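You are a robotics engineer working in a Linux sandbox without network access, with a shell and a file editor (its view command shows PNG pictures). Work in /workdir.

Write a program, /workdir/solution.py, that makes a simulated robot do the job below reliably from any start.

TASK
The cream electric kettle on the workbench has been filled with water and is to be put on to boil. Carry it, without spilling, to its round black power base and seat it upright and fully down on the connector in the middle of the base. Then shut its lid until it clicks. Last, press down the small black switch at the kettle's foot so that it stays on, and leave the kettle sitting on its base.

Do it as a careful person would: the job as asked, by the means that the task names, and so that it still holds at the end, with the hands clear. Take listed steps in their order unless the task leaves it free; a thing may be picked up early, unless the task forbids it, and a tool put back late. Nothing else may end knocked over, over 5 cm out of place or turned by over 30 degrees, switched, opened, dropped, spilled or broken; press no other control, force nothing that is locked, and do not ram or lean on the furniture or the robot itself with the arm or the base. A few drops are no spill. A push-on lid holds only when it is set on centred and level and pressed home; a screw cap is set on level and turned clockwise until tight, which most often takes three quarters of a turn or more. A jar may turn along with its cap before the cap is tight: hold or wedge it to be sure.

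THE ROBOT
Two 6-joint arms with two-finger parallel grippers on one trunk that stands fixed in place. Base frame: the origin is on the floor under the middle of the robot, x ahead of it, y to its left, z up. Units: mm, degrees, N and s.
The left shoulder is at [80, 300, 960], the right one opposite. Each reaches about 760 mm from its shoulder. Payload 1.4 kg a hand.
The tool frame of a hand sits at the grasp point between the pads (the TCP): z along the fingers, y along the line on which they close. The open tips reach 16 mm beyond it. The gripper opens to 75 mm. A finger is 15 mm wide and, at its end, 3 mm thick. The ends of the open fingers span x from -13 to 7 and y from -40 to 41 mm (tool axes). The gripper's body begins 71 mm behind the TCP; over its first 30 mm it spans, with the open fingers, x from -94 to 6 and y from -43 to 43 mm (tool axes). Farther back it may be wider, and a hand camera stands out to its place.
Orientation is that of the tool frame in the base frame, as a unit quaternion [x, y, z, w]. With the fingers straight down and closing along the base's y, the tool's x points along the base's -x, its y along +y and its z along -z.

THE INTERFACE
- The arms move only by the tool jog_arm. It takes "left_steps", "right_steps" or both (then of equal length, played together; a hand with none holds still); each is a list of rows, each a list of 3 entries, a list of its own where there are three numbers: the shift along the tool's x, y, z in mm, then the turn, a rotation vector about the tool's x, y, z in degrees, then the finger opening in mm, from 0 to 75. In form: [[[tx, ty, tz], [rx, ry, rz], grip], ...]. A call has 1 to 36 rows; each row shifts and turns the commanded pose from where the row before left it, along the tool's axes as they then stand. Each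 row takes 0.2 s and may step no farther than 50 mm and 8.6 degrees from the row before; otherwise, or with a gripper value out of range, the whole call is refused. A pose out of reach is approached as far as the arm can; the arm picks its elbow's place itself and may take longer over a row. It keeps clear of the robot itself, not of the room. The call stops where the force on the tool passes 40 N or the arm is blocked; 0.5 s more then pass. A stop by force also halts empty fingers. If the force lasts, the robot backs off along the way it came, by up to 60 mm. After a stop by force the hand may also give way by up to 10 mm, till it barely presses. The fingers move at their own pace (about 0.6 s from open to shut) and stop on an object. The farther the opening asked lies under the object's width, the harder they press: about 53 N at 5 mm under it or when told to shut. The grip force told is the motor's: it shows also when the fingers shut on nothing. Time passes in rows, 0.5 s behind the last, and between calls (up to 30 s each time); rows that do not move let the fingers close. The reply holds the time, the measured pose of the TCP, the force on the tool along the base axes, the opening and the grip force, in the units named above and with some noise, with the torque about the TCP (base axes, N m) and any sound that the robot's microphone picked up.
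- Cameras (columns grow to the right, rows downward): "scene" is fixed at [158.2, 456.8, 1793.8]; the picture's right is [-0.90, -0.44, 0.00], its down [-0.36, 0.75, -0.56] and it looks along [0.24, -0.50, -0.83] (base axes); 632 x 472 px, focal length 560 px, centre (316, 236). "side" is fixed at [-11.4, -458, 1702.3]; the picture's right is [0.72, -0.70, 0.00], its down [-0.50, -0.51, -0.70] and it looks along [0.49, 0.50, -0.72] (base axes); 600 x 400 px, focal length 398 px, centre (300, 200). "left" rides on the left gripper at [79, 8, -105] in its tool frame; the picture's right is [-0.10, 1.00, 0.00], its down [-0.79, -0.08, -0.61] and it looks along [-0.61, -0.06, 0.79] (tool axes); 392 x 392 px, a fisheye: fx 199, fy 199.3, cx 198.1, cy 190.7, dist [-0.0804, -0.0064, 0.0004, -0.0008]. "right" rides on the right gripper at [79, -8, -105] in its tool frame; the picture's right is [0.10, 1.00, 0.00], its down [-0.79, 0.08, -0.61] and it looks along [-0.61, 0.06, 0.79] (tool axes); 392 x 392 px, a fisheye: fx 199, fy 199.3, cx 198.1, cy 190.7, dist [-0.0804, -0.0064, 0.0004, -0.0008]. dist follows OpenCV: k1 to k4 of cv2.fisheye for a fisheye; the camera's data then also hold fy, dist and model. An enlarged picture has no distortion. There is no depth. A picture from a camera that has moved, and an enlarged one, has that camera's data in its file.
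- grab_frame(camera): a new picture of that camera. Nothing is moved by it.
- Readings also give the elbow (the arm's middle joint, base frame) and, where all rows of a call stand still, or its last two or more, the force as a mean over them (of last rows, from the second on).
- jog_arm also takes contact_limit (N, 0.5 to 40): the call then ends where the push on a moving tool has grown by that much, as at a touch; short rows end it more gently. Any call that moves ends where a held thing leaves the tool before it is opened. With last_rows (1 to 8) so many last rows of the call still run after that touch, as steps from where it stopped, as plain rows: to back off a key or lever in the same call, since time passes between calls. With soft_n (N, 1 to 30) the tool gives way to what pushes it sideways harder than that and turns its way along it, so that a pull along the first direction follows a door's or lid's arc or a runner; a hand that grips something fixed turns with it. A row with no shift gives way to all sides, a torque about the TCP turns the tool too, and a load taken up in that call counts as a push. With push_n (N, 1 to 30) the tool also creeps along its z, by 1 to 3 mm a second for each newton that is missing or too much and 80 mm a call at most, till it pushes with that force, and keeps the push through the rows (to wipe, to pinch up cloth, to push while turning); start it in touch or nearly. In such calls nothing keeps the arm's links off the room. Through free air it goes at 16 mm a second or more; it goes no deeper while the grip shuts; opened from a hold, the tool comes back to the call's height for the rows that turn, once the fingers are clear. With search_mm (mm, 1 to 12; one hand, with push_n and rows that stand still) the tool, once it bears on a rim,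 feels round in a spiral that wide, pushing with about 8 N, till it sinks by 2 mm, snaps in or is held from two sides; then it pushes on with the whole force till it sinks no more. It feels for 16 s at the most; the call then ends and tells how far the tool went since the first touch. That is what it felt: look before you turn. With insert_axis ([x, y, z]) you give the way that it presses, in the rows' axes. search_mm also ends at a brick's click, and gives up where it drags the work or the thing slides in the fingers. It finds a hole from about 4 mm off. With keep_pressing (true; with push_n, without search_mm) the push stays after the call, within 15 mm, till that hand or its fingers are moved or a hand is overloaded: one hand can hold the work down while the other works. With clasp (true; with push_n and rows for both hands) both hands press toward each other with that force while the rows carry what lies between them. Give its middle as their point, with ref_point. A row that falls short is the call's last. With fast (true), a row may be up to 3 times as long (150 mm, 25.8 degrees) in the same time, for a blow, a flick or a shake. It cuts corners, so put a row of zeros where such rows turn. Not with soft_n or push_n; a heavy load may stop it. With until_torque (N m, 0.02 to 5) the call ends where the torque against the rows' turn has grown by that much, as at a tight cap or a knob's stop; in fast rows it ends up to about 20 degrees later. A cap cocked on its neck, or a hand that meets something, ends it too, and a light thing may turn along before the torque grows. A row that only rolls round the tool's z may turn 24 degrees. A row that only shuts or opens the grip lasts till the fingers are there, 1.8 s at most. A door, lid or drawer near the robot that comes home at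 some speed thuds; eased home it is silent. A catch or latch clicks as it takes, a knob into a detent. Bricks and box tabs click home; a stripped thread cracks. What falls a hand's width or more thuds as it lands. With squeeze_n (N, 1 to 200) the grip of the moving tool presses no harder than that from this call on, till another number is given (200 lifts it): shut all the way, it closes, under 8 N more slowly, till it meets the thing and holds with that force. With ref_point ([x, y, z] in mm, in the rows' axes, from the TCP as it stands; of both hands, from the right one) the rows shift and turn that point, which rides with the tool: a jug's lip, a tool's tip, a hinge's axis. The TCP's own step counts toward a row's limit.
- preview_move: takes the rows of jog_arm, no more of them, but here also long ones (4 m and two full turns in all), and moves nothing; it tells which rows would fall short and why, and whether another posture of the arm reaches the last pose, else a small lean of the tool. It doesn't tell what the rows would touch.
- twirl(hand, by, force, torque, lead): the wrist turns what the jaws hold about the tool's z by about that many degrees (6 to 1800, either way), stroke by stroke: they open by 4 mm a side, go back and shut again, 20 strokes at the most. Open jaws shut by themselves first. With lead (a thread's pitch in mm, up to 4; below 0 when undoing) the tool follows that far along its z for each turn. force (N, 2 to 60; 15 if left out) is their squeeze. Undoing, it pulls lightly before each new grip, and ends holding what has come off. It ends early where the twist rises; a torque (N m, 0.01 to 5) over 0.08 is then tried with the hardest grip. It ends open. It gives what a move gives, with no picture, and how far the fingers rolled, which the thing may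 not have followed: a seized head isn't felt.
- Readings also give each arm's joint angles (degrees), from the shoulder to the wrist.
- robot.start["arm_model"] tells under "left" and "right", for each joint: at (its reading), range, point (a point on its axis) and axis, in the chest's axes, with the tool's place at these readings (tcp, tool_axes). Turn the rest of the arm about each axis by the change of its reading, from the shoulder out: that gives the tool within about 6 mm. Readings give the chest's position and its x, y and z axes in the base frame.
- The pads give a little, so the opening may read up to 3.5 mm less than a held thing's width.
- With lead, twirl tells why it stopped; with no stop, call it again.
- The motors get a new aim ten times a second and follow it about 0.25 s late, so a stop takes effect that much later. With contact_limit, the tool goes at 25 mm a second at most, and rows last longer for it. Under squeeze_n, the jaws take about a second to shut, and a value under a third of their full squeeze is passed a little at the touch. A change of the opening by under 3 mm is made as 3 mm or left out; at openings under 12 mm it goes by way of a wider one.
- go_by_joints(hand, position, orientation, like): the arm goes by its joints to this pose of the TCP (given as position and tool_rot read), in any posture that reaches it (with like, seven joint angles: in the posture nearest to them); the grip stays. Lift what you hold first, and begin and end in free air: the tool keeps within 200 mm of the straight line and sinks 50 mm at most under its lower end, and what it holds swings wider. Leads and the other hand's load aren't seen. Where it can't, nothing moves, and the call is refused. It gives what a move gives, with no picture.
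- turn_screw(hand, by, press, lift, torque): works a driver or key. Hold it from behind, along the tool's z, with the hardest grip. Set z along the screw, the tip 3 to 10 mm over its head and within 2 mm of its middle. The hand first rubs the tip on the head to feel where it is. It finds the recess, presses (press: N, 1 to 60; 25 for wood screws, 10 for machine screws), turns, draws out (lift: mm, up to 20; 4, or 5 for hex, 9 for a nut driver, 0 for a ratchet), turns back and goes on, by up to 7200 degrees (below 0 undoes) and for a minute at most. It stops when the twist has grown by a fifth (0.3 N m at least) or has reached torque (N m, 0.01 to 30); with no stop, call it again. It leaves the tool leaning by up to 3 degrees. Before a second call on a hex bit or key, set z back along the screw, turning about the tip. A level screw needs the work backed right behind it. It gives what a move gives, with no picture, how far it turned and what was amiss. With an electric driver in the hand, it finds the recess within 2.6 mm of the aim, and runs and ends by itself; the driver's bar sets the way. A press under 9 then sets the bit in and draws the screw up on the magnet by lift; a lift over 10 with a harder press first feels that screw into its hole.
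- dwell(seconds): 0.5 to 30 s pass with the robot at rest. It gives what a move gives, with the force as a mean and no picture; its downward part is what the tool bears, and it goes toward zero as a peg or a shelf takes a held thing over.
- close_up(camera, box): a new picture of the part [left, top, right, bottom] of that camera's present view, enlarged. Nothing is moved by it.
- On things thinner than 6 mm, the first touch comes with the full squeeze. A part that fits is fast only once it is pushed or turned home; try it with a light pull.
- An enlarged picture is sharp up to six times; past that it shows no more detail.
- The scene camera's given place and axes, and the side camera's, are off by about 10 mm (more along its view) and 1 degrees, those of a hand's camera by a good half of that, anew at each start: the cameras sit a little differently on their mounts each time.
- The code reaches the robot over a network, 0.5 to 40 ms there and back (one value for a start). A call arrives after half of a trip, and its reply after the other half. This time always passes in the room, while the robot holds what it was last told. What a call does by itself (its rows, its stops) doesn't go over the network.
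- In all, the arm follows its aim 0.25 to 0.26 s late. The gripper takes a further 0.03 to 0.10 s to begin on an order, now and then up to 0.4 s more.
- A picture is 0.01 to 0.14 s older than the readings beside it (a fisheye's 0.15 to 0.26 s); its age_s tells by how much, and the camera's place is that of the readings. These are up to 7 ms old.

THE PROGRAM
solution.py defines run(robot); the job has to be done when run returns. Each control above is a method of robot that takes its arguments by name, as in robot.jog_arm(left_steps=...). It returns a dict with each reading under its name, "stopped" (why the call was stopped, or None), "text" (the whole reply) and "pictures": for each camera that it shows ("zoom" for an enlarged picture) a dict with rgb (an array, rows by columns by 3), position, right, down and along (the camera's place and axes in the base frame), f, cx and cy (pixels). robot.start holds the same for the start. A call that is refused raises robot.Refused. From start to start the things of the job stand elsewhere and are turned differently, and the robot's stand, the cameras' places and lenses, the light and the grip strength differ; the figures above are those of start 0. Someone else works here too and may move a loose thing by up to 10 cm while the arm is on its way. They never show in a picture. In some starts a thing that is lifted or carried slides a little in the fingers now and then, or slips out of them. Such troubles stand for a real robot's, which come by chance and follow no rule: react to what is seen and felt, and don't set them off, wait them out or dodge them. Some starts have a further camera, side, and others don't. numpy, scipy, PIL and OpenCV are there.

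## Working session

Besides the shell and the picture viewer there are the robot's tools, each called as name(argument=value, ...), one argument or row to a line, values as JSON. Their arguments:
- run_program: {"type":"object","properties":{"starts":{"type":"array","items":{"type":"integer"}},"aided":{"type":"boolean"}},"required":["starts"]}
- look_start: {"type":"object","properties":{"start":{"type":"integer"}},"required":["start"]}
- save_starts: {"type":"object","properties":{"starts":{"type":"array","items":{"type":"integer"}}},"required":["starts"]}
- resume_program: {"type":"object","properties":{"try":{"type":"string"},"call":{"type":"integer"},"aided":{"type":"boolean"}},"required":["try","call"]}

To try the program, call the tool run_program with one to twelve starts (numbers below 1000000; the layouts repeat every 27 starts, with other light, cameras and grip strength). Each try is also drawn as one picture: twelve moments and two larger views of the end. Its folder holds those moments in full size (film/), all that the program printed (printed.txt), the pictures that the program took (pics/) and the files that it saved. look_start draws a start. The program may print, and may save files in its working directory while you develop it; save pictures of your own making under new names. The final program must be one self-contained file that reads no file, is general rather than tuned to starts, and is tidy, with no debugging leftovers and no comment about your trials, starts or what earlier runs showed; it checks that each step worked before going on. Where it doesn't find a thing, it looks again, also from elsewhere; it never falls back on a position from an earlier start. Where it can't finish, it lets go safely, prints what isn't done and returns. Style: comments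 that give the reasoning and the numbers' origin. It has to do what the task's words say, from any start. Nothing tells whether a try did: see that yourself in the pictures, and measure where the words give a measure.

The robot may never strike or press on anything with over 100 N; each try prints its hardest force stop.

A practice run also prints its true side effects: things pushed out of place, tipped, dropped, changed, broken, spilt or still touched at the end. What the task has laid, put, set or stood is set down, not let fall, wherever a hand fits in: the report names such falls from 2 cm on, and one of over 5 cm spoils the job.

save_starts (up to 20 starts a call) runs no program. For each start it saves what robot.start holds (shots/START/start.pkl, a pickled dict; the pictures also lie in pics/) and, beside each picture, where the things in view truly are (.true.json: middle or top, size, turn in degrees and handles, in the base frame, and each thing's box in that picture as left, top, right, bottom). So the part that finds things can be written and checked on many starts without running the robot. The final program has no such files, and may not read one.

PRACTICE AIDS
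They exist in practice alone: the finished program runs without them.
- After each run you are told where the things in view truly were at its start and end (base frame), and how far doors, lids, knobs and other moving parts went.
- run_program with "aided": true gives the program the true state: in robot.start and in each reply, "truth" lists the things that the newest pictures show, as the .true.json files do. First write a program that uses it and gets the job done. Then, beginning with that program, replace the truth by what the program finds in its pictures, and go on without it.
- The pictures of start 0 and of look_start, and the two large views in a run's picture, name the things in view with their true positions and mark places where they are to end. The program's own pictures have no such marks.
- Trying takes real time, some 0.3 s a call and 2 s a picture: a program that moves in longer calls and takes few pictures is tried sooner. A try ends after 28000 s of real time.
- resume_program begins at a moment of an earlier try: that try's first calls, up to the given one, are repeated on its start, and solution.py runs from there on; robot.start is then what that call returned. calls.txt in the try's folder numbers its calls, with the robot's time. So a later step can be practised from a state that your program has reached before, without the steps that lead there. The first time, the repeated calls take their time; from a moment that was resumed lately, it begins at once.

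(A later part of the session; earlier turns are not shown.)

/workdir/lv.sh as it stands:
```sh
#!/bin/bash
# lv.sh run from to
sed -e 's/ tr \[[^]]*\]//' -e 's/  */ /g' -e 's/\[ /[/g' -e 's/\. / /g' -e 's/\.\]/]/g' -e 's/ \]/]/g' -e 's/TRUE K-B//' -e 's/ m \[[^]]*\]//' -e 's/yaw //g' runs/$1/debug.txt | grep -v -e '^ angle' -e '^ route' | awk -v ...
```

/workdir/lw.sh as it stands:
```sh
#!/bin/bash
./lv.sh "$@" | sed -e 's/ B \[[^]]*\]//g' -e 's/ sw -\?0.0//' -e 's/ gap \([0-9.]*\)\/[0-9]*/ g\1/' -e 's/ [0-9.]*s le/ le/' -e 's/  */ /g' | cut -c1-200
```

run_program(
  starts=[6,10,12,13,26,28,30,31,35,39],
  aided=true,
)

```text
start 6: the program ran to its end; ended at 153 s after 155 calls; force stops 0; side effects: none; picture: runs/026_start6/film.png
truly, at the start (base frame, mm): kettle middle [572.0, 81.0, 967.0], turned 177.0 degrees; kettle base top [634.0, -167.0, 886.0], turned 87.0 degrees; kettle lid middle [551.0, 81.0, 1126.0], turned to 81.9 degrees (shut 0.0, open 82.0); kettle switch middle [553.0, 178.0, 891.0], turned to -0.0 degrees (shut 0.0, open 14.0); plastic sheet middle [526.0, 306.0, 870.0], turned -91.0 degrees; blister mould middle [529.0, 451.0, 873.0], turned -91.0 degrees; scenery drawer middle [608.0, 224.0, 734.0], slid to 0.0 (shut 0.0, open 330.0); vacuum former vacuum key middle [674.0, 243.0, 911.0], slid to -0.0 (shut 0.0, open 3.0); vacuum former power switch middle [676.0, 393.0, 911.0], turned to -12.0 degrees (shut -12.0, open 12.0); radio volume knob middle [531.0, -486.0, 925.0], turned to 0.0 degrees (shut 0.0, open 270.0); radio middle [584.0, -435.0, 965.0], turned -91.0 degrees; radio tuning knob middle [530.0, -533.0, 925.0], turned to 0.0 degrees (shut 0.0, open 270.0); tea drawer middle [598.0, -306.0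, 734.0], slid to 0.0 (shut 0.0, open 330.0); filament spool middle [542.0, 616.0, 902.0], turned 119.0 degrees; kettle base middle [634.0, -167.0, 881.0], turned -93.0 degrees; vacuum former middle [786.0, 301.0, 915.0], turned -91.0 degrees
truly, at the end (base frame, mm): kettle middle [606.0, -146.0, 983.0], turned 140.0 degrees; kettle base top [634.0, -167.0, 886.0], turned 87.0 degrees; kettle lid middle [627.0, -165.0, 1084.0], turned to -0.0 degrees (shut 0.0, open 82.0); kettle switch middle [649.0, -58.0, 898.0], turned to 14.0 degrees (shut 0.0, open 14.0); radio middle [584.0, -435.0, 965.0], turned -91.0 degrees; radio volume knob middle [531.0, -486.0, 925.0], turned to 0.0 degrees (shut 0.0, open 270.0); plastic sheet middle [526.0, 306.0, 870.0], turned -91.0 degrees; radio tuning knob middle [530.0, -533.0, 925.0], turned to 0.0 degrees (shut 0.0, open 270.0); blister mould middle [529.0, 451.0, 873.0], turned -91.0 degrees; kettle base middle [634.0, -167.0, 881.0], turned -93.0 degrees
truly, parts that move: kettle lid turns from 0 (shut) to 82 (open) degrees: 81.9 at the start, -0 to 81.9 on the way, -0 at the end; kettle switch turns from 0 (shut) to 14 (open) degrees: -0 at the start, -0 to 14 on the way, 14 at the end; scenery drawer slides from 0 (shut) to 330 (open) mm: 0 at the start, 0 to 0 on the way, 0 at the end; vacuum former vacuum key slides from 0 (shut) to 3 (open) mm: -0 at the start, -0 to -0 on the way, -0 at the end; vacuum former power switch turns from -12 (shut) to 12 (open) degrees: -12 at the start, -12 to -12 on the way, -12 at the end; radio volume knob turns from 0 (shut) to 270 (open) degrees: 0 at the start, 0 to 0 on the way, 0 at the end; radio tuning knob turns from 0 (shut) to 270 (open) degrees: 0 at the start, 0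 to 0 on the way, 0 at the end; tea drawer slides from 0 (shut) to 330 (open) mm: 0 at the start, 0 to 0 on the way, 0 at the end
The kettle sits on its base, shut and switched on.

start 10: the program ran to its end; ended at 144 s after 143 calls; force stops 0; side effects: none; picture: runs/026_start10/film.png
truly, at the start (base frame, mm): kettle middle [622.0, 72.0, 964.0], turned 177.0 degrees; kettle base top [686.0, -153.0, 883.0], turned 11.0 degrees; kettle lid middle [600.0, 73.0, 1122.0], turned to 81.9 degrees (shut 0.0, open 82.0); kettle switch middle [604.0, 170.0, 888.0], turned to -0.0 degrees (shut 0.0, open 14.0); plastic sheet middle [579.0, 312.0, 867.0], turned -87.0 degrees; blister mould middle [571.0, 456.0, 869.0], turned -87.0 degrees; radio volume knob middle [640.0, -478.0, 922.0], turned to 0.0 degrees (shut 0.0, open 270.0); scenery drawer middle [666.0, 236.0, 731.0], slid to 0.0 (shut 0.0, open 330.0); radio middle [688.0, -424.0, 962.0], turned -87.0 degrees; kettle base middle [686.0, -153.0, 878.0], turned -169.0 degrees; radio tuning knob middle [642.0, -525.0, 922.0], turned to 0.0 degrees (shut 0.0, open 270.0); tea drawer middle [694.0, -293.0, 731.0], slid to 0.0 (shut 0.0, open 330.0); vacuum former vacuum key middle [730.0, 259.0, 908.0], slid to -0.0 (shut 0.0, open 3.0); filament spool middle [573.0, 622.0, 899.0], turned 123.0 degrees; vacuum former middle [838.0, 325.0, 912.0], turned -87.0 degrees; battery charger volts knob middle [837.0, -334.0, 944.0], turned to 0.0 degrees (shut 0.0, open 270.0)
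truly, at the end (base frame, mm): kettle middle [660.0, -137.0, 980.0], turned 150.0 degrees; kettle lid middle [684.0, -152.0, 1081.0], turned to -0.0 degrees (shut 0.0, open 82.0); kettle switch middle [688.0, -43.0, 895.0], turned to 14.0 degrees (shut 0.0, open 14.0); plastic sheet middle [579.0, 312.0, 867.0], turned -87.0 degrees; blister mould middle [571.0, 456.0, 869.0], turned -87.0 degrees
truly, parts that move: kettle lid turns from 0 (shut) to 82 (open) degrees: 81.9 at the start, -0 to 81.9 on the way, -0 at the end; kettle switch turns from 0 (shut) to 14 (open) degrees: -0 at the start, -0 to 14 on the way, 14 at the end; radio volume knob turns from 0 (shut) to 270 (open) degrees: 0 at the start, 0 to 0 on the way, 0 at the end; scenery drawer slides from 0 (shut) to 330 (open) mm: 0 at the start, 0 to 0 on the way, 0 at the end; radio tuning knob turns from 0 (shut) to 270 (open) degrees: 0 at the start, 0 to 0 on the way, 0 at the end; tea drawer slides from 0 (shut) to 330 (open) mm: 0 at the start, 0 to 0 on the way, 0 at the end; vacuum former vacuum key slides from 0 (shut) to 3 (open) mm: -0 at the start, -0 to -0 on the way, -0 at the end; battery charger volts knob turns from 0 (shut) to 270 (open) degrees: 0 at the start, 0 to 0 on the way, 0 at the end
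The kettle sits on its base, shut and switched on.

start 12: the program ran to its end; ended at 390 s after 400 calls; force stops 0; side effects: none; picture: runs/026_start12/film.png
truly, at the start (base frame, mm): kettle middle [462.0, 53.0, 963.0], turned -30.0 degrees; kettle base top [591.0, -224.0, 882.0], turned -9.0 degrees; kettle lid middle [481.0, 43.0, 1121.0], turned to 81.9 degrees (shut 0.0, open 82.0); kettle switch middle [434.0, -42.0, 887.0], turned to -0.0 degrees (shut 0.0, open 14.0); plastic sheet middle [454.0, 262.0, 866.0], turned -88.0 degrees; blister mould middle [449.0, 407.0, 869.0], turned -88.0 degrees; kettle base middle [591.0, -224.0, 877.0], turned 171.0 degrees; vacuum former power switch middle [599.0, 357.0, 907.0], turned to -12.0 degrees (shut -12.0, open 12.0); tea drawer middle [558.0, -345.0, 730.0], slid to 0.0 (shut 0.0, open 330.0); vacuum former vacuum key middle [605.0, 207.0, 907.0], slid to -0.0 (shut 0.0, open 3.0); radio middle [550.0, -475.0, 961.0], turned -88.0 degrees; scenery drawer middle [540.0, 185.0, 730.0], slid to 0.0 (shut 0.0, open 330.0); radio volume knob middle [501.0, -529.0, 921.0], turned to 0.0 degrees (shut 0.0, open 270.0); filament spool middle [454.0, 572.0, 898.0], turned 122.0 degrees; radio tuning knob middle [502.0, -576.0, 921.0], turned to 0.0 degrees (shut 0.0, open 270.0); vacuum former middle [714.0, 270.0, 911.0], turned -88.0 degrees
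truly, at the end (base frame, mm): kettle middle [565.0, -209.0, 979.0], turned 151.0 degrees; kettle base top [591.0, -224.0, 882.0], turned -9.0 degrees; kettle lid middle [589.0, -223.0, 1080.0], turned to -0.0 degrees (shut 0.0, open 82.0); kettle switch middle [591.0, -114.0, 894.0], turned to 14.0 degrees (shut 0.0, open 14.0); plastic sheet middle [454.0, 262.0, 866.0], turned -88.0 degrees; blister mould middle [449.0, 407.0, 869.0], turned -88.0 degrees; radio middle [550.0, -475.0, 961.0], turned -88.0 degrees; vacuum former power switch middle [599.0, 357.0, 907.0], turned to -12.0 degrees (shut -12.0, open 12.0); vacuum former vacuum key middle [605.0, 207.0, 907.0], slid to -0.0 (shut 0.0, open 3.0); radio volume knob middle [501.0, -529.0, 921.0], turned to 0.0 degrees (shut 0.0, open 270.0); kettle base middle [591.0, -224.0, 877.0], turned 171.0 degrees; filament spool middle [454.0, 572.0, 898.0], turned 122.0 degrees; radio tuning knob middle [502.0, -576.0, 921.0], turned to 0.0 degrees (shut 0.0, open 270.0); vacuum former lid middle [726.0, 271.0, 977.0], turned to -0.0 degrees (shut 0.0, open 100.0)
truly, parts that move: kettle lid turns from 0 (shut) to 82 (open) degrees: 81.9 at the start, -0 to 81.9 on the way, -0 at the end; kettle switch turns from 0 (shut) to 14 (open) degrees: -0 at the start, -0 to 14 on the way, 14 at the end; vacuum former power switch turns from -12 (shut) to 12 (open) degrees: -12 at the start, -12 to -12 on the way, -12 at the end; tea drawer slides from 0 (shut) to 330 (open) mm: 0 at the start, 0 to 0 on the way, 0 at the end; vacuum former vacuum key slides from 0 (shut) to 3 (open) mm: -0 at the start, -0 to -0 on the way, -0 at the end; scenery drawer slides from 0 (shut) to 330 (open) mm: 0 at the start, 0 to 0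 on the way, 0 at the end; radio volume knob turns from 0 (shut) to 270 (open) degrees: 0 at the start, 0 to 0 on the way, 0 at the end; radio tuning knob turns from 0 (shut) to 270 (open) degrees: 0 at the start, 0 to 0 on the way, 0 at the end
Setback: the kettle has slid in the fingers
Setback: the kettle has slid in the fingers
The kettle sits on its base, shut and switched on.

start 13: the program ran to its end; ended at 153 s after 142 calls; force stops 0; side effects: none; picture: runs/026_start13/film.png
truly, at the start (base frame, mm): kettle middle [501.0, 41.0, 952.0], turned -177.0 degrees; kettle base top [585.0, -199.0, 871.0], turned -175.0 degrees; kettle lid middle [479.0, 39.0, 1111.0], turned to 81.9 degrees (shut 0.0, open 82.0); kettle switch middle [472.0, 136.0, 877.0], turned to -0.0 degrees (shut 0.0, open 14.0); plastic sheet middle [497.0, 300.0, 856.0], turned -94.0 degrees; blister mould middle [509.0, 445.0, 858.0], turned -94.0 degrees; radio volume knob middle [456.0, -491.0, 910.0], turned to 0.0 degrees (shut 0.0, open 270.0); radio middle [512.0, -443.0, 951.0], turned -94.0 degrees; scenery drawer middle [574.0, 214.0, 719.0], slid to 0.0 (shut 0.0, open 330.0); vacuum former power switch middle [652.0, 378.0, 896.0], turned to -12.0 degrees (shut -12.0, open 12.0); radio tuning knob middle [453.0, -538.0, 910.0], turned to 0.0 degrees (shut 0.0, open 270.0); tea drawer middle [534.0, -315.0, 719.0], slid to 0.0 (shut 0.0, open 330.0); kettle base middle [585.0, -199.0, 866.0], turned 5.0 degrees; filament spool middle [531.0, 608.0, 887.0], turned 116.0 degrees; vacuum former middle [757.0, 280.0, 901.0], turned -94.0 degrees; battery charger volts knob middle [671.0, -373.0, 933.0], turned to 0.0 degrees (shut 0.0, open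 270.0)
truly, at the end (base frame, mm): kettle middle [557.0, -184.0, 968.0], turned 150.0 degrees; kettle base top [585.0, -199.0, 871.0], turned -175.0 degrees; kettle lid middle [581.0, -198.0, 1069.0], turned to -0.0 degrees (shut 0.0, open 82.0); kettle switch middle [584.0, -89.0, 883.0], turned to 14.0 degrees (shut 0.0, open 14.0); radio middle [512.0, -443.0, 951.0], turned -94.0 degrees; plastic sheet middle [497.0, 300.0, 856.0], turned -94.0 degrees; radio volume knob middle [456.0, -491.0, 910.0], turned to 0.0 degrees (shut 0.0, open 270.0); radio tuning knob middle [453.0, -538.0, 910.0], turned to 0.0 degrees (shut 0.0, open 270.0); blister mould middle [509.0, 445.0, 858.0], turned -94.0 degrees; kettle base middle [585.0, -199.0, 866.0], turned 5.0 degrees; vacuum former vacuum key middle [641.0, 229.0, 896.0], slid to -0.0 (shut 0.0, open 3.0); battery charger volts knob middle [671.0, -373.0, 933.0], turned to 0.0 degrees (shut 0.0, open 270.0); vacuum former power switch middle [652.0, 378.0, 896.0], turned to -12.0 degrees (shut -12.0, open 12.0); battery charger amps knob middle [664.0, -458.0, 933.0], turned to 0.0 degrees (shut 0.0, open 270.0)
truly, parts that move: kettle lid turns from 0 (shut) to 82 (open) degrees: 81.9 at the start, -0 to 81.9 on the way, -0 at the end; kettle switch turns from 0 (shut) to 14 (open) degrees: -0 at the start, -0 to 14 on the way, 14 at the end; radio volume knob turns from 0 (shut) to 270 (open) degrees: 0 at the start, 0 to 0 on the way, 0 at the end; scenery drawer slides from 0 (shut) to 330 (open) mm: 0 at the start, 0 to 0 on the way, 0 at the end; vacuum former power switch turns from -12 (shut) to 12 (open) degrees: -12 at the start, -12 to -12 on the way, -12 at the end; radio tuning knob turns from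 0 (shut) to 270 (open) degrees: 0 at the start, 0 to 0 on the way, 0 at the end; tea drawer slides from 0 (shut) to 330 (open) mm: 0 at the start, 0 to 0 on the way, 0 at the end; battery charger volts knob turns from 0 (shut) to 270 (open) degrees: 0 at the start, 0 to 0 on the way, 0 at the end
The kettle sits on its base, shut and switched on.

start 26: the program ran to its end; ended at 187 s after 181 calls; force stops 1, the hardest at 40 N; side effects: none; picture: runs/026_start26/film.png
truly, at the start (base frame, mm): kettle middle [509.0, 40.0, 954.0], turned -170.0 degrees; kettle base top [529.0, -186.0, 873.0], turned 94.0 degrees; kettle lid middle [487.0, 36.0, 1112.0], turned to 81.9 degrees (shut 0.0, open 82.0); kettle switch middle [469.0, 131.0, 878.0], turned to -0.0 degrees (shut 0.0, open 14.0); plastic sheet middle [512.0, 307.0, 857.0], turned -93.0 degrees; kettle base middle [529.0, -186.0, 868.0], turned -86.0 degrees; blister mould middle [520.0, 452.0, 860.0], turned -93.0 degrees; radio middle [548.0, -436.0, 952.0], turned -93.0 degrees; radio volume knob middle [495.0, -485.0, 912.0], turned to 0.0 degrees (shut 0.0, open 270.0); tea drawer middle [567.0, -307.0, 721.0], slid to 0.0 (shut 0.0, open 330.0); radio tuning knob middle [492.0, -532.0, 912.0], turned to 0.0 degrees (shut 0.0, open 270.0); scenery drawer middle [592.0, 223.0, 721.0], slid to 0.0 (shut 0.0, open 330.0); battery charger volts knob middle [706.0, -361.0, 934.0], turned to 0.0 degrees (shut 0.0, open 270.0); battery charger amps knob middle [702.0, -446.0, 934.0], turned to 0.0 degrees (shut 0.0, open 270.0); filament spool middle [538.0, 616.0, 889.0], turned 117.0 degrees; vacuum former middle [772.0, 294.0, 902.0], turned -93.0 degrees
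truly, at the end (base frame, mm): kettle middle [498.0, -186.0, 970.0], turned -175.0 degrees; kettle base top [529.0, -186.0, 873.0], turned 93.0 degrees; kettle lid middle [526.0, -184.0, 1071.0], turned to -0.0 degrees (shut 0.0, open 82.0); kettle switch middle [466.0, -93.0, 885.0], turned to 14.0 degrees (shut 0.0, open 14.0); radio middle [548.0, -436.0, 952.0], turned -93.0 degrees; radio volume knob middle [495.0, -485.0, 912.0], turned to 0.0 degrees (shut 0.0, open 270.0); plastic sheet middle [512.0, 307.0, 857.0], turned -93.0 degrees; kettle base middle [529.0, -186.0, 868.0], turned -87.0 degrees; radio tuning knob middle [492.0, -532.0, 912.0], turned to 0.0 degrees (shut 0.0, open 270.0); blister mould middle [520.0, 452.0, 860.0], turned -93.0 degrees; vacuum former vacuum key middle [658.0, 240.0, 898.0], slid to -0.0 (shut 0.0, open 3.0)
truly, parts that move: kettle lid turns from 0 (shut) to 82 (open) degrees: 81.9 at the start, -0 to 81.9 on the way, -0 at the end; kettle switch turns from 0 (shut) to 14 (open) degrees: -0 at the start, -0 to 14 on the way, 14 at the end; radio volume knob turns from 0 (shut) to 270 (open) degrees: 0 at the start, 0 to 0 on the way, 0 at the end; tea drawer slides from 0 (shut) to 330 (open) mm: 0 at the start, 0 to 0 on the way, 0 at the end; radio tuning knob turns from 0 (shut) to 270 (open) degrees: 0 at the start, 0 to 0 on the way, 0 at the end; scenery drawer slides from 0 (shut) to 330 (open) mm: 0 at the start, 0 to 0 on the way, 0 at the end; battery charger volts knob turns from 0 (shut) to 270 (open) degrees: 0 at the start, 0 to 0 on the way, 0 at the end; battery charger amps knob turns from 0 (shut) to 270 (open) degrees: 0 at the start, 0 to 0 on the way, 0 at the end
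Setback: the right arm stopped in row 4 (right hand): the force on the tool passed its limit at 40 N (the readings are from after the stop); the commanded pose is now the measured one
The kettle sits on its base, shut and switched on.

start 28: the program ran to its end; ended at 144 s after 139 calls; force stops 0; side effects: none; picture: runs/026_start28/film.png
truly, at the start (base frame, mm): kettle middle [567.0, -5.0, 951.0], turned 178.0 degrees; kettle base top [597.0, -229.0, 870.0], turned 3.0 degrees; kettle lid middle [545.0, -5.0, 1110.0], turned to 81.9 degrees (shut 0.0, open 82.0); kettle switch middle [546.0, 92.0, 875.0], turned to -0.0 degrees (shut 0.0, open 14.0); plastic sheet middle [482.0, 268.0, 854.0], turned -88.0 degrees; blister mould middle [477.0, 413.0, 857.0], turned -88.0 degrees; kettle base middle [597.0, -229.0, 865.0], turned -177.0 degrees; vacuum former power switch middle [627.0, 364.0, 895.0], turned to -12.0 degrees (shut -12.0, open 12.0); vacuum former vacuum key middle [633.0, 214.0, 895.0], slid to -0.0 (shut 0.0, open 3.0); radio middle [583.0, -468.0, 949.0], turned -88.0 degrees; tea drawer middle [590.0, -338.0, 718.0], slid to 0.0 (shut 0.0, open 330.0); radio volume knob middle [533.0, -522.0, 909.0], turned to 0.0 degrees (shut 0.0, open 270.0); scenery drawer middle [569.0, 192.0, 718.0], slid to 0.0 (shut 0.0, open 330.0); filament spool middle [480.0, 579.0, 886.0], turned 122.0 degrees; radio tuning knob middle [535.0, -569.0, 909.0], turned to 0.0 degrees (shut 0.0, open 270.0); vacuum former middle [742.0, 278.0, 899.0], turned -88.0 degrees
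truly, at the end (base frame, mm): kettle middle [568.0, -214.0, 967.0], turned 149.0 degrees; kettle base top [597.0, -229.0, 870.0], turned 3.0 degrees; kettle lid middle [592.0, -229.0, 1068.0], turned to -0.0 degrees (shut 0.0, open 82.0); kettle switch middle [597.0, -120.0, 882.0], turned to 14.0 degrees (shut 0.0, open 14.0); plastic sheet middle [482.0, 268.0, 854.0], turned -88.0 degrees; blister mould middle [477.0, 413.0, 857.0], turned -88.0 degrees; radio middle [583.0, -468.0, 949.0], turned -88.0 degrees; radio volume knob middle [533.0, -522.0, 909.0], turned to 0.0 degrees (shut 0.0, open 270.0); kettle base middle [597.0, -229.0, 865.0], turned -177.0 degrees; vacuum former power switch middle [627.0, 364.0, 895.0], turned to -12.0 degrees (shut -12.0, open 12.0); vacuum former vacuum key middle [633.0, 214.0, 895.0], slid to -0.0 (shut 0.0, open 3.0); radio tuning knob middle [535.0, -569.0, 909.0], turned to 0.0 degrees (shut 0.0, open 270.0); filament spool middle [480.0, 579.0, 886.0], turned 122.0 degrees
truly, parts that move: kettle lid turns from 0 (shut) to 82 (open) degrees: 81.9 at the start, 0 to 81.9 on the way, -0 at the end; kettle switch turns from 0 (shut) to 14 (open) degrees: -0 at the start, -0 to 14 on the way, 14 at the end; vacuum former power switch turns from -12 (shut) to 12 (open) degrees: -12 at the start, -12 to -12 on the way, -12 at the end; vacuum former vacuum key slides from 0 (shut) to 3 (open) mm: -0 at the start, -0 to -0 on the way, -0 at the end; tea drawer slides from 0 (shut) to 330 (open) mm: 0 at the start, 0 to 0 on the way, 0 at the end; radio volume knob turns from 0 (shut) to 270 (open) degrees: 0 at the start, 0 to 0 on the way, 0 at the end; scenery drawer slides from 0 (shut) to 330 (open) mm: 0 at the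 start, 0 to 0 on the way, 0 at the end; radio tuning knob turns from 0 (shut) to 270 (open) degrees: 0 at the start, 0 to 0 on the way, 0 at the end
The kettle sits on its base, shut and switched on.

start 30: the program ran to its end; ended at 152 s after 156 calls; force stops 0; side effects: none; picture: runs/026_start30/film.png
truly, at the start (base frame, mm): kettle middle [559.0, 81.0, 950.0], turned -98.0 degrees; kettle base top [678.0, -136.0, 868.0], turned 93.0 degrees; kettle lid middle [557.0, 60.0, 1108.0], turned to 81.9 degrees (shut 0.0, open 82.0); kettle switch middle [461.0, 71.0, 874.0], turned to -0.0 degrees (shut 0.0, open 14.0); plastic sheet middle [547.0, 327.0, 853.0], turned -87.0 degrees; blister mould middle [538.0, 472.0, 855.0], turned -87.0 degrees; radio volume knob middle [612.0, -463.0, 907.0], turned to 0.0 degrees (shut 0.0, open 270.0); radio middle [660.0, -408.0, 948.0], turned -87.0 degrees; scenery drawer middle [634.0, 252.0, 716.0], slid to 0.0 (shut 0.0, open 330.0); radio tuning knob middle [614.0, -509.0, 907.0], turned to 0.0 degrees (shut 0.0, open 270.0); tea drawer middle [665.0, -277.0, 716.0], slid to 0.0 (shut 0.0, open 330.0); kettle base middle [678.0, -136.0, 863.0], turned -87.0 degrees; filament spool middle [539.0, 637.0, 884.0], turned 123.0 degrees; vacuum former middle [806.0, 342.0, 898.0], turned -87.0 degrees; battery charger volts knob middle [809.0, -317.0, 930.0], turned to 0.0 degrees (shut 0.0, open 270.0); vacuum former lid middle [819.0, 342.0, 964.0], turned to -0.0 degrees (shut 0.0, open 100.0)
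truly, at the end (base frame, mm): kettle middle [644.0, -144.0, 966.0], turned -165.0 degrees; kettle base top [678.0, -136.0, 868.0], turned 93.0 degrees; kettle lid middle [672.0, -138.0, 1066.0], turned to -0.0 degrees (shut 0.0, open 82.0); kettle switch middle [597.0, -58.0, 880.0], turned to 14.0 degrees (shut 0.0, open 14.0); plastic sheet middle [547.0, 327.0, 853.0], turned -87.0 degrees; radio middle [660.0, -408.0, 948.0], turned -87.0 degrees; radio volume knob middle [612.0, -463.0, 907.0], turned to 0.0 degrees (shut 0.0, open 270.0); blister mould middle [538.0, 472.0, 855.0], turned -87.0 degrees
truly, parts that move: kettle lid turns from 0 (shut) to 82 (open) degrees: 81.9 at the start, -0 to 81.9 on the way, -0 at the end; kettle switch turns from 0 (shut) to 14 (open) degrees: -0 at the start, -0 to 14 on the way, 14 at the end; radio volume knob turns from 0 (shut) to 270 (open) degrees: 0 at the start, 0 to 0 on the way, 0 at the end; scenery drawer slides from 0 (shut) to 330 (open) mm: 0 at the start, 0 to 0 on the way, 0 at the end; radio tuning knob turns from 0 (shut) to 270 (open) degrees: 0 at the start, 0 to 0 on the way, 0 at the end; tea drawer slides from 0 (shut) to 330 (open) mm: 0 at the start, 0 to 0 on the way, 0 at the end; battery charger volts knob turns from 0 (shut) to 270 (open) degrees: 0 at the start, 0 to 0 on the way, 0 at the end; vacuum former lid turns from 0 (shut) to 100 (open) degrees: -0 at the start, -0 to -0 on the way, -0 at the end
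The kettle sits on its base, shut and switched on.

start 31: the program ran to its end; ended at 211 s after 224 calls; force stops 0; side effects: none; picture: runs/026_start31/film.png
truly, at the start (base frame, mm): kettle middle [589.0, 139.0, 966.0], turned -84.0 degrees; kettle base top [673.0, -84.0, 885.0], turned 98.0 degrees; kettle lid middle [591.0, 118.0, 1124.0], turned to 81.9 degrees (shut 0.0, open 82.0); kettle switch middle [495.0, 106.0, 890.0], turned to -0.0 degrees (shut 0.0, open 14.0); plastic sheet middle [540.0, 350.0, 869.0], turned -83.0 degrees; blister mould middle [523.0, 494.0, 871.0], turned -83.0 degrees; scenery drawer middle [632.0, 280.0, 733.0], slid to 0.0 (shut 0.0, open 330.0); radio volume knob middle [654.0, -435.0, 924.0], turned to 0.0 degrees (shut 0.0, open 270.0); radio middle [699.0, -377.0, 964.0], turned -83.0 degrees; vacuum former power switch middle [677.0, 456.0, 909.0], turned to -12.0 degrees (shut -12.0, open 12.0); radio tuning knob middle [659.0, -481.0, 924.0], turned to 0.0 degrees (shut 0.0, open 270.0); tea drawer middle [695.0, -246.0, 733.0], slid to 0.0 (shut 0.0, open 330.0); kettle base middle [673.0, -84.0, 879.0], turned -82.0 degrees; filament spool middle [514.0, 659.0, 900.0], turned 127.0 degrees; vacuum former middle [798.0, 380.0, 914.0], turned -83.0 degrees; vacuum former lid middle [811.0, 382.0, 980.0], turned to -0.0 degrees (shut 0.0, open 100.0)
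truly, at the end (base frame, mm): kettle middle [642.0, -86.0, 982.0], turned -175.0 degrees; kettle base top [673.0, -84.0, 885.0], turned 98.0 degrees; kettle lid middle [670.0, -84.0, 1083.0], turned to -0.0 degrees (shut 0.0, open 82.0); kettle switch middle [610.0, 7.0, 897.0], turned to 14.0 degrees (shut 0.0, open 14.0); plastic sheet middle [540.0, 350.0, 869.0], turned -83.0 degrees; radio volume knob middle [654.0, -435.0, 924.0], turned to 0.0 degrees (shut 0.0, open 270.0); blister mould middle [523.0, 494.0, 871.0], turned -83.0 degrees; radio middle [699.0, -377.0, 964.0], turned -83.0 degrees
truly, parts that move: kettle lid turns from 0 (shut) to 82 (open) degrees: 81.9 at the start, -0 to 81.9 on the way, -0 at the end; kettle switch turns from 0 (shut) to 14 (open) degrees: -0 at the start, -0 to 14 on the way, 14 at the end; scenery drawer slides from 0 (shut) to 330 (open) mm: 0 at the start, 0 to 0 on the way, 0 at the end; radio volume knob turns from 0 (shut) to 270 (open) degrees: 0 at the start, 0 to 0 on the way, 0 at the end; vacuum former power switch turns from -12 (shut) to 12 (open) degrees: -12 at the start, -12 to -12 on the way, -12 at the end; radio tuning knob turns from 0 (shut) to 270 (open) degrees: 0 at the start, 0 to 0 on the way, 0 at the end; tea drawer slides from 0 (shut) to 330 (open) mm: 0 at the start, 0 to 0 on the way, 0 at the end; vacuum former lid turns from 0 (shut) to 100 (open) degrees: -0 at the start, -0 to -0 on the way, -0 at the end
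Setback: the kettle has slid in the fingers
The kettle sits on its base, shut and switched on.

start 35: the program ran to its end; ended at 237 s after 250 calls; force stops 0; side effects: none; picture: runs/026_start35/film.png
truly, at the start (base frame, mm): kettle middle [590.0, 24.0, 954.0], turned -94.0 degrees; kettle base top [623.0, -227.0, 872.0], turned -107.0 degrees; kettle lid middle [589.0, 3.0, 1112.0], turned to 81.9 degrees (shut 0.0, open 82.0); kettle switch middle [492.0, 8.0, 878.0], turned to -0.0 degrees (shut 0.0, open 14.0); plastic sheet middle [544.0, 270.0, 857.0], turned -94.0 degrees; blister mould middle [556.0, 415.0, 859.0], turned -94.0 degrees; kettle base middle [623.0, -227.0, 867.0], turned 73.0 degrees; radio middle [559.0, -473.0, 952.0], turned -94.0 degrees; radio volume knob middle [504.0, -521.0, 912.0], turned to 0.0 degrees (shut 0.0, open 270.0); tea drawer middle [581.0, -344.0, 721.0], slid to 0.0 (shut 0.0, open 330.0); radio tuning knob middle [500.0, -568.0, 912.0], turned to 0.0 degrees (shut 0.0, open 270.0); scenery drawer middle [621.0, 184.0, 720.0], slid to 0.0 (shut 0.0, open 330.0); filament spool middle [578.0, 579.0, 888.0], turned 116.0 degrees; battery charger volts knob middle [718.0, -403.0, 934.0], turned to 0.0 degrees (shut 0.0, open 270.0); battery charger power button middle [725.0, -399.0, 886.0], slid to -0.0 (shut 0.0, open 2.0); battery charger amps knob middle [712.0, -488.0, 934.0], turned to 0.0 degrees (shut 0.0, open 270.0)
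truly, at the end (base frame, mm): kettle middle [596.0, -208.0, 970.0], turned 150.0 degrees; kettle base top [623.0, -227.0, 872.0], turned -107.0 degrees; kettle lid middle [620.0, -222.0, 1070.0], turned to -0.0 degrees (shut 0.0, open 82.0); kettle switch middle [623.0, -113.0, 884.0], turned to 14.0 degrees (shut 0.0, open 14.0); plastic sheet middle [544.0, 270.0, 857.0], turned -94.0 degrees; radio middle [559.0, -473.0, 952.0], turned -94.0 degrees; blister mould middle [556.0, 415.0, 859.0], turned -94.0 degrees; radio volume knob middle [504.0, -521.0, 912.0], turned to 0.0 degrees (shut 0.0, open 270.0)
truly, parts that move: kettle lid turns from 0 (shut) to 82 (open) degrees: 81.9 at the start, -0 to 82 on the way, -0 at the end; kettle switch turns from 0 (shut) to 14 (open) degrees: -0 at the start, -0 to 14 on the way, 14 at the end; radio volume knob turns from 0 (shut) to 270 (open) degrees: 0 at the start, 0 to 0 on the way, 0 at the end; tea drawer slides from 0 (shut) to 330 (open) mm: 0 at the start, 0 to 0 on the way, 0 at the end; radio tuning knob turns from 0 (shut) to 270 (open) degrees: 0 at the start, 0 to 0 on the way, 0 at the end; scenery drawer slides from 0 (shut) to 330 (open) mm: 0 at the start, 0 to 0 on the way, 0 at the end; battery charger volts knob turns from 0 (shut) to 270 (open) degrees: 0 at the start, 0 to 0 on the way, 0 at the end; battery charger power button slides from 0 (shut) to 2 (open) mm: -0 at the start, -0 to -0 on the way, -0 at the end
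The kettle sits on its base, shut and switched on.

start 39: the program ran to its end; ended at 214 s after 215 calls; force stops 0; side effects: none; picture: runs/026_start39/film.png
truly, at the start (base frame, mm): kettle middle [462.0, 53.0, 963.0], turned -30.0 degrees; kettle base top [591.0, -224.0, 882.0], turned -9.0 degrees; kettle lid middle [481.0, 43.0, 1121.0], turned to 81.9 degrees (shut 0.0, open 82.0); kettle switch middle [434.0, -42.0, 887.0], turned to -0.0 degrees (shut 0.0, open 14.0); plastic sheet middle [454.0, 262.0, 866.0], turned -88.0 degrees; blister mould middle [449.0, 407.0, 869.0], turned -88.0 degrees; kettle base middle [591.0, -224.0, 877.0], turned 171.0 degrees; tea drawer middle [558.0, -345.0, 730.0], slid to 0.0 (shut 0.0, open 330.0); vacuum former vacuum key middle [605.0, 207.0, 907.0], slid to -0.0 (shut 0.0, open 3.0); radio middle [550.0, -475.0, 961.0], turned -88.0 degrees; scenery drawer middle [540.0, 185.0, 730.0], slid to 0.0 (shut 0.0, open 330.0); radio volume knob middle [501.0, -529.0, 921.0], turned to 0.0 degrees (shut 0.0, open 270.0); filament spool middle [454.0, 572.0, 898.0], turned 122.0 degrees; radio tuning knob middle [502.0, -576.0, 921.0], turned to 0.0 degrees (shut 0.0, open 270.0); vacuum former middle [714.0, 270.0, 911.0], turned -88.0 degrees; battery charger volts knob middle [701.0, -388.0, 943.0], turned to 0.0 degrees (shut 0.0, open 270.0)
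truly, at the end (base frame, mm): kettle middle [558.0, -225.0, 979.0], turned -175.0 degrees; kettle base top [591.0, -224.0, 882.0], turned -9.0 degrees; kettle lid middle [586.0, -224.0, 1080.0], turned to -0.0 degrees (shut 0.0, open 82.0); kettle switch middle [527.0, -132.0, 894.0], turned to 14.0 degrees (shut 0.0, open 14.0); plastic sheet middle [454.0, 262.0, 866.0], turned -88.0 degrees; blister mould middle [449.0, 407.0, 869.0], turned -88.0 degrees; radio middle [550.0, -475.0, 961.0], turned -88.0 degrees; vacuum former vacuum key middle [605.0, 207.0, 907.0], slid to -0.0 (shut 0.0, open 3.0); vacuum former power switch middle [599.0, 357.0, 907.0], turned to -12.0 degrees (shut -12.0, open 12.0); radio volume knob middle [501.0, -529.0, 921.0], turned to 0.0 degrees (shut 0.0, open 270.0); kettle base middle [591.0, -224.0, 877.0], turned 171.0 degrees; radio tuning knob middle [502.0, -576.0, 921.0], turned to 0.0 degrees (shut 0.0, open 270.0); filament spool middle [454.0, 572.0, 898.0], turned 122.0 degrees; vacuum former lid middle [726.0, 271.0, 977.0], turned to -0.0 degrees (shut 0.0, open 100.0)
truly, parts that move: kettle lid turns from 0 (shut) to 82 (open) degrees: 81.9 at the start, -0 to 81.9 on the way, -0 at the end; kettle switch turns from 0 (shut) to 14 (open) degrees: -0 at the start, -0 to 14 on the way, 14 at the end; tea drawer slides from 0 (shut) to 330 (open) mm: 0 at the start, 0 to 0 on the way, 0 at the end; vacuum former vacuum key slides from 0 (shut) to 3 (open) mm: -0 at the start, -0 to -0 on the way, -0 at the end; scenery drawer slides from 0 (shut) to 330 (open) mm: 0 at the start, 0 to 0 on the way, 0 at the end; radio volume knob turns from 0 (shut) to 270 (open) degrees: 0 at the start, 0 to 0 on the way, 0 at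 the end; radio tuning knob turns from 0 (shut) to 270 (open) degrees: 0 at the start, 0 to 0 on the way, 0 at the end; battery charger volts knob turns from 0 (shut) to 270 (open) degrees: 0 at the start, 0 to 0 on the way, 0 at the end
The kettle sits on its base, shut and switched on.
```

```bash
cd /workdir && ./lw.sh 026_start26 | grep -B8 -A5 stopped | cut -c1-260; python3 summ.py 026 | cut -c1-240; wc -l src/*.py aid.py solution.py
```

```text
67 122.4 r p [460 -93 929] e [1.2 -0.6 -0.5] [-0 -0.4 -0.1] W 0 F -0.3 g0.0 | [0.3 2.4 16.4] -175 ax [-0.2 -0] lid -0.0
68 L21 le:.53/.58 ri:.58/.44 sc:.55/.55 si:.57/.53 K-B [1.6 1.7 13.8] -175 ax [-0.2 -0.1] r [-4 4 4] [-0.6 -0.9 0.9] | [0.3 2.4 16.4] -175 ax [-0.2 -0] lid -0.0
69 124.8 r p [461 -91 924] e [1.9 1.5 3.4] [0.2 -0.7 -0.4] W 0 F 1.9 g0.0 | [0.3 2.4 16.4] -175 ax [-0.2 -0] lid -0.0
70 125.7 r p [458 -93 918] e [-0.4 -1.3 -2.3] [-0.2 0.2 0.1] W 0 F 0.3 g0.0 | [0.3 2.4 16.4] -175 ax [-0.2 -0] lid -0.0
71 126.6 r p [457 -92 922] e [-1.8 0.1 1.2] [-0.2 0.6 -0.2] W 0 F -2.4 g0.0 | [0.3 2.4 16.4] -175 ax [-0.2 -0] lid -0.0
72 127.9 r p [457 -92 914] e [-2.2 0.4 1.2] [0 0.3 0.2] W -3 F 3.1 g0.0 | [0.3 2.4 16.4] -175 ax [-0.2 -0] lid -0.0 sw 0.2
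73 129.2 r p [457 -92 913] e [-1.9 0 0.8] [-0 0.3 0] W -5 F 5.3 g0.0 | [0.3 2.4 16.4] -175 ax [-0.2 -0] lid -0.0 sw 0.5
74 130.6 r p [457 -92 912] e [-1.9 0.1 -0] [-0 0.5 0.3] W -7 F 7.4 g0.0 | [0.3 2.4 16.4] -175 ax [-0.2 -0] lid -0.0 sw 0.7
75 131.9 r p [455 -92 908] e [-4.1 -0.1 -4] [-0.2 0.7 0.5] W -9 F 0.9 g0.0 | [0.6 2.6 16.4] -175 ax [-0.3 0] lid -0.0 sw 14.0 heard: click stops so far: 1, the hardest at 40 N stopped in row 4 (right 
76 Setback: the right arm stopped in row 4 (right hand): the force on the tool passed its limit at 40 N (the readings are from after the stop); the commanded pose is now the measured one
77 134.0 l p [336 278 1175] e [5.8 -1.9 -4.8] [-0.6 1.1 -0.3] W 0 F 2.0 g52.1 | [0.6 2.6 16.4] -175 ax [-0.3 0] lid -0.0 sw 14.0 stops so far: 1, the hardest at 40 N
78 141.4 r p [329 -280 1184] e [-1.2 -0.4 4.1] [-0.5 -1.1 -0.1] W 0 F -1.3 g0.0 | [0.6 2.6 16.4] -175 ax [-0.3 0] lid -0.0 sw 14.0 stops so far: 1, the hardest at 40 N
79 L22 le:.59/.59 ri:.64/.60 sc:.55/.58 si:.58/.59 K-B [1.4 1.5 13.1] -175 ax [-0.2 -0.1] r [-3 3 4] [0.5 -1.1 0.7] | [0.6 2.6 16.4] -175 ax [-0.3 0] lid -0.0 sw 14.0
80 PRESSER right room gap heading pitch [55.8 33.5 165 40 0 54]
81 150.0 r p [418 -84 964] e [-2.5 0.7 -5] [-0.5 0.8 -0.2] W 0 F 0.9 g0.0 | [0.6 2.6 16.4] -175 ax [-0.3 0] lid -0.0 sw 14.0 stops so far: 1, the hardest at 40 N
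026_start6     looks 23 searches 0 setb 0 seen xy<3.0 z 12.0..13.8 tilt<0.6 | true end [-5.   0.8 16.2] maxtilt 1 maxz 38 Bmoved 0 clicks -15,-9  OK
026_start10    looks 21 searches 0 setb 0 seen xy<2.7 z 12.8..14.0 tilt<0.4 | true end [ 1.1 -0.5 16.4] maxtilt 1 maxz 38 Bmoved 0 clicks -9,-9  OK
026_start12    looks 65 searches 0 setb 2 seen xy<3.1 z 13.3..14.9 tilt<1.3 | true end [ 0.9 -0.6 16.4] maxtilt 16 maxz 38 Bmoved 0 clicks -13,-9  OK
026_start13    looks 21 searches 0 setb 0 seen xy<1.5 z 12.8..13.7 tilt<0.6 | true end [-1.4 -0.4 15.5] maxtilt 1 maxz 38 Bmoved 0 clicks -9,-7  OK
026_start26    looks 25 searches 0 setb 1 seen xy<2.4 z 13.0..13.8 tilt<0.5 | true end [ 0.6  2.6 16.4] maxtilt 1 maxz 38 Bmoved 0 clicks -9,-9  OK
026_start28    looks 21 searches 0 setb 0 seen xy<3.4 z 11.5..13.5 tilt<0.4 | true end [-2.5 -1.4 16.2] maxtilt 1 maxz 39 Bmoved 0 clicks -7,-9  OK
026_start30    looks 23 searches 0 setb 0 seen xy<3.5 z 11.9..16.6 tilt<1.1 | true end [-3.2 -0.6 16.1] maxtilt 2 maxz 38 Bmoved 0 clicks -17,-5  OK
026_start31    looks 35 searches 0 setb 1 seen xy<1.9 z 11.7..14.2 tilt<0.6 | true end [ 0.6  0.6 16.4] maxtilt 9 maxz 35 Bmoved 0 clicks -9,-9  OK
026_start35    looks 41 searches 0 setb 0 seen xy<3.6 z 12.1..14.8 tilt<1.0 | true end [-0.2  3.4 16.1] maxtilt 3 maxz 42 Bmoved 0 clicks -11,-9  OK
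026_start39    looks 34 searches 0 setb 0 seen xy<1.2 z 12.3..13.5 tilt<0.4 | true end [-1.7  1.4 16.3] maxtilt 2 maxz 42 Bmoved 0 clicks -11,-9  OK
    82 src/a_head.py
   223 src/b_shapes.py
   285 src/b_vision.py
   212 src/c_motion.py
   138 src/d_eyes.py
   232 src/e_plan.py
   355 src/f_job.py
    76 aid.py
  1603 solution.py
  3206 total
```

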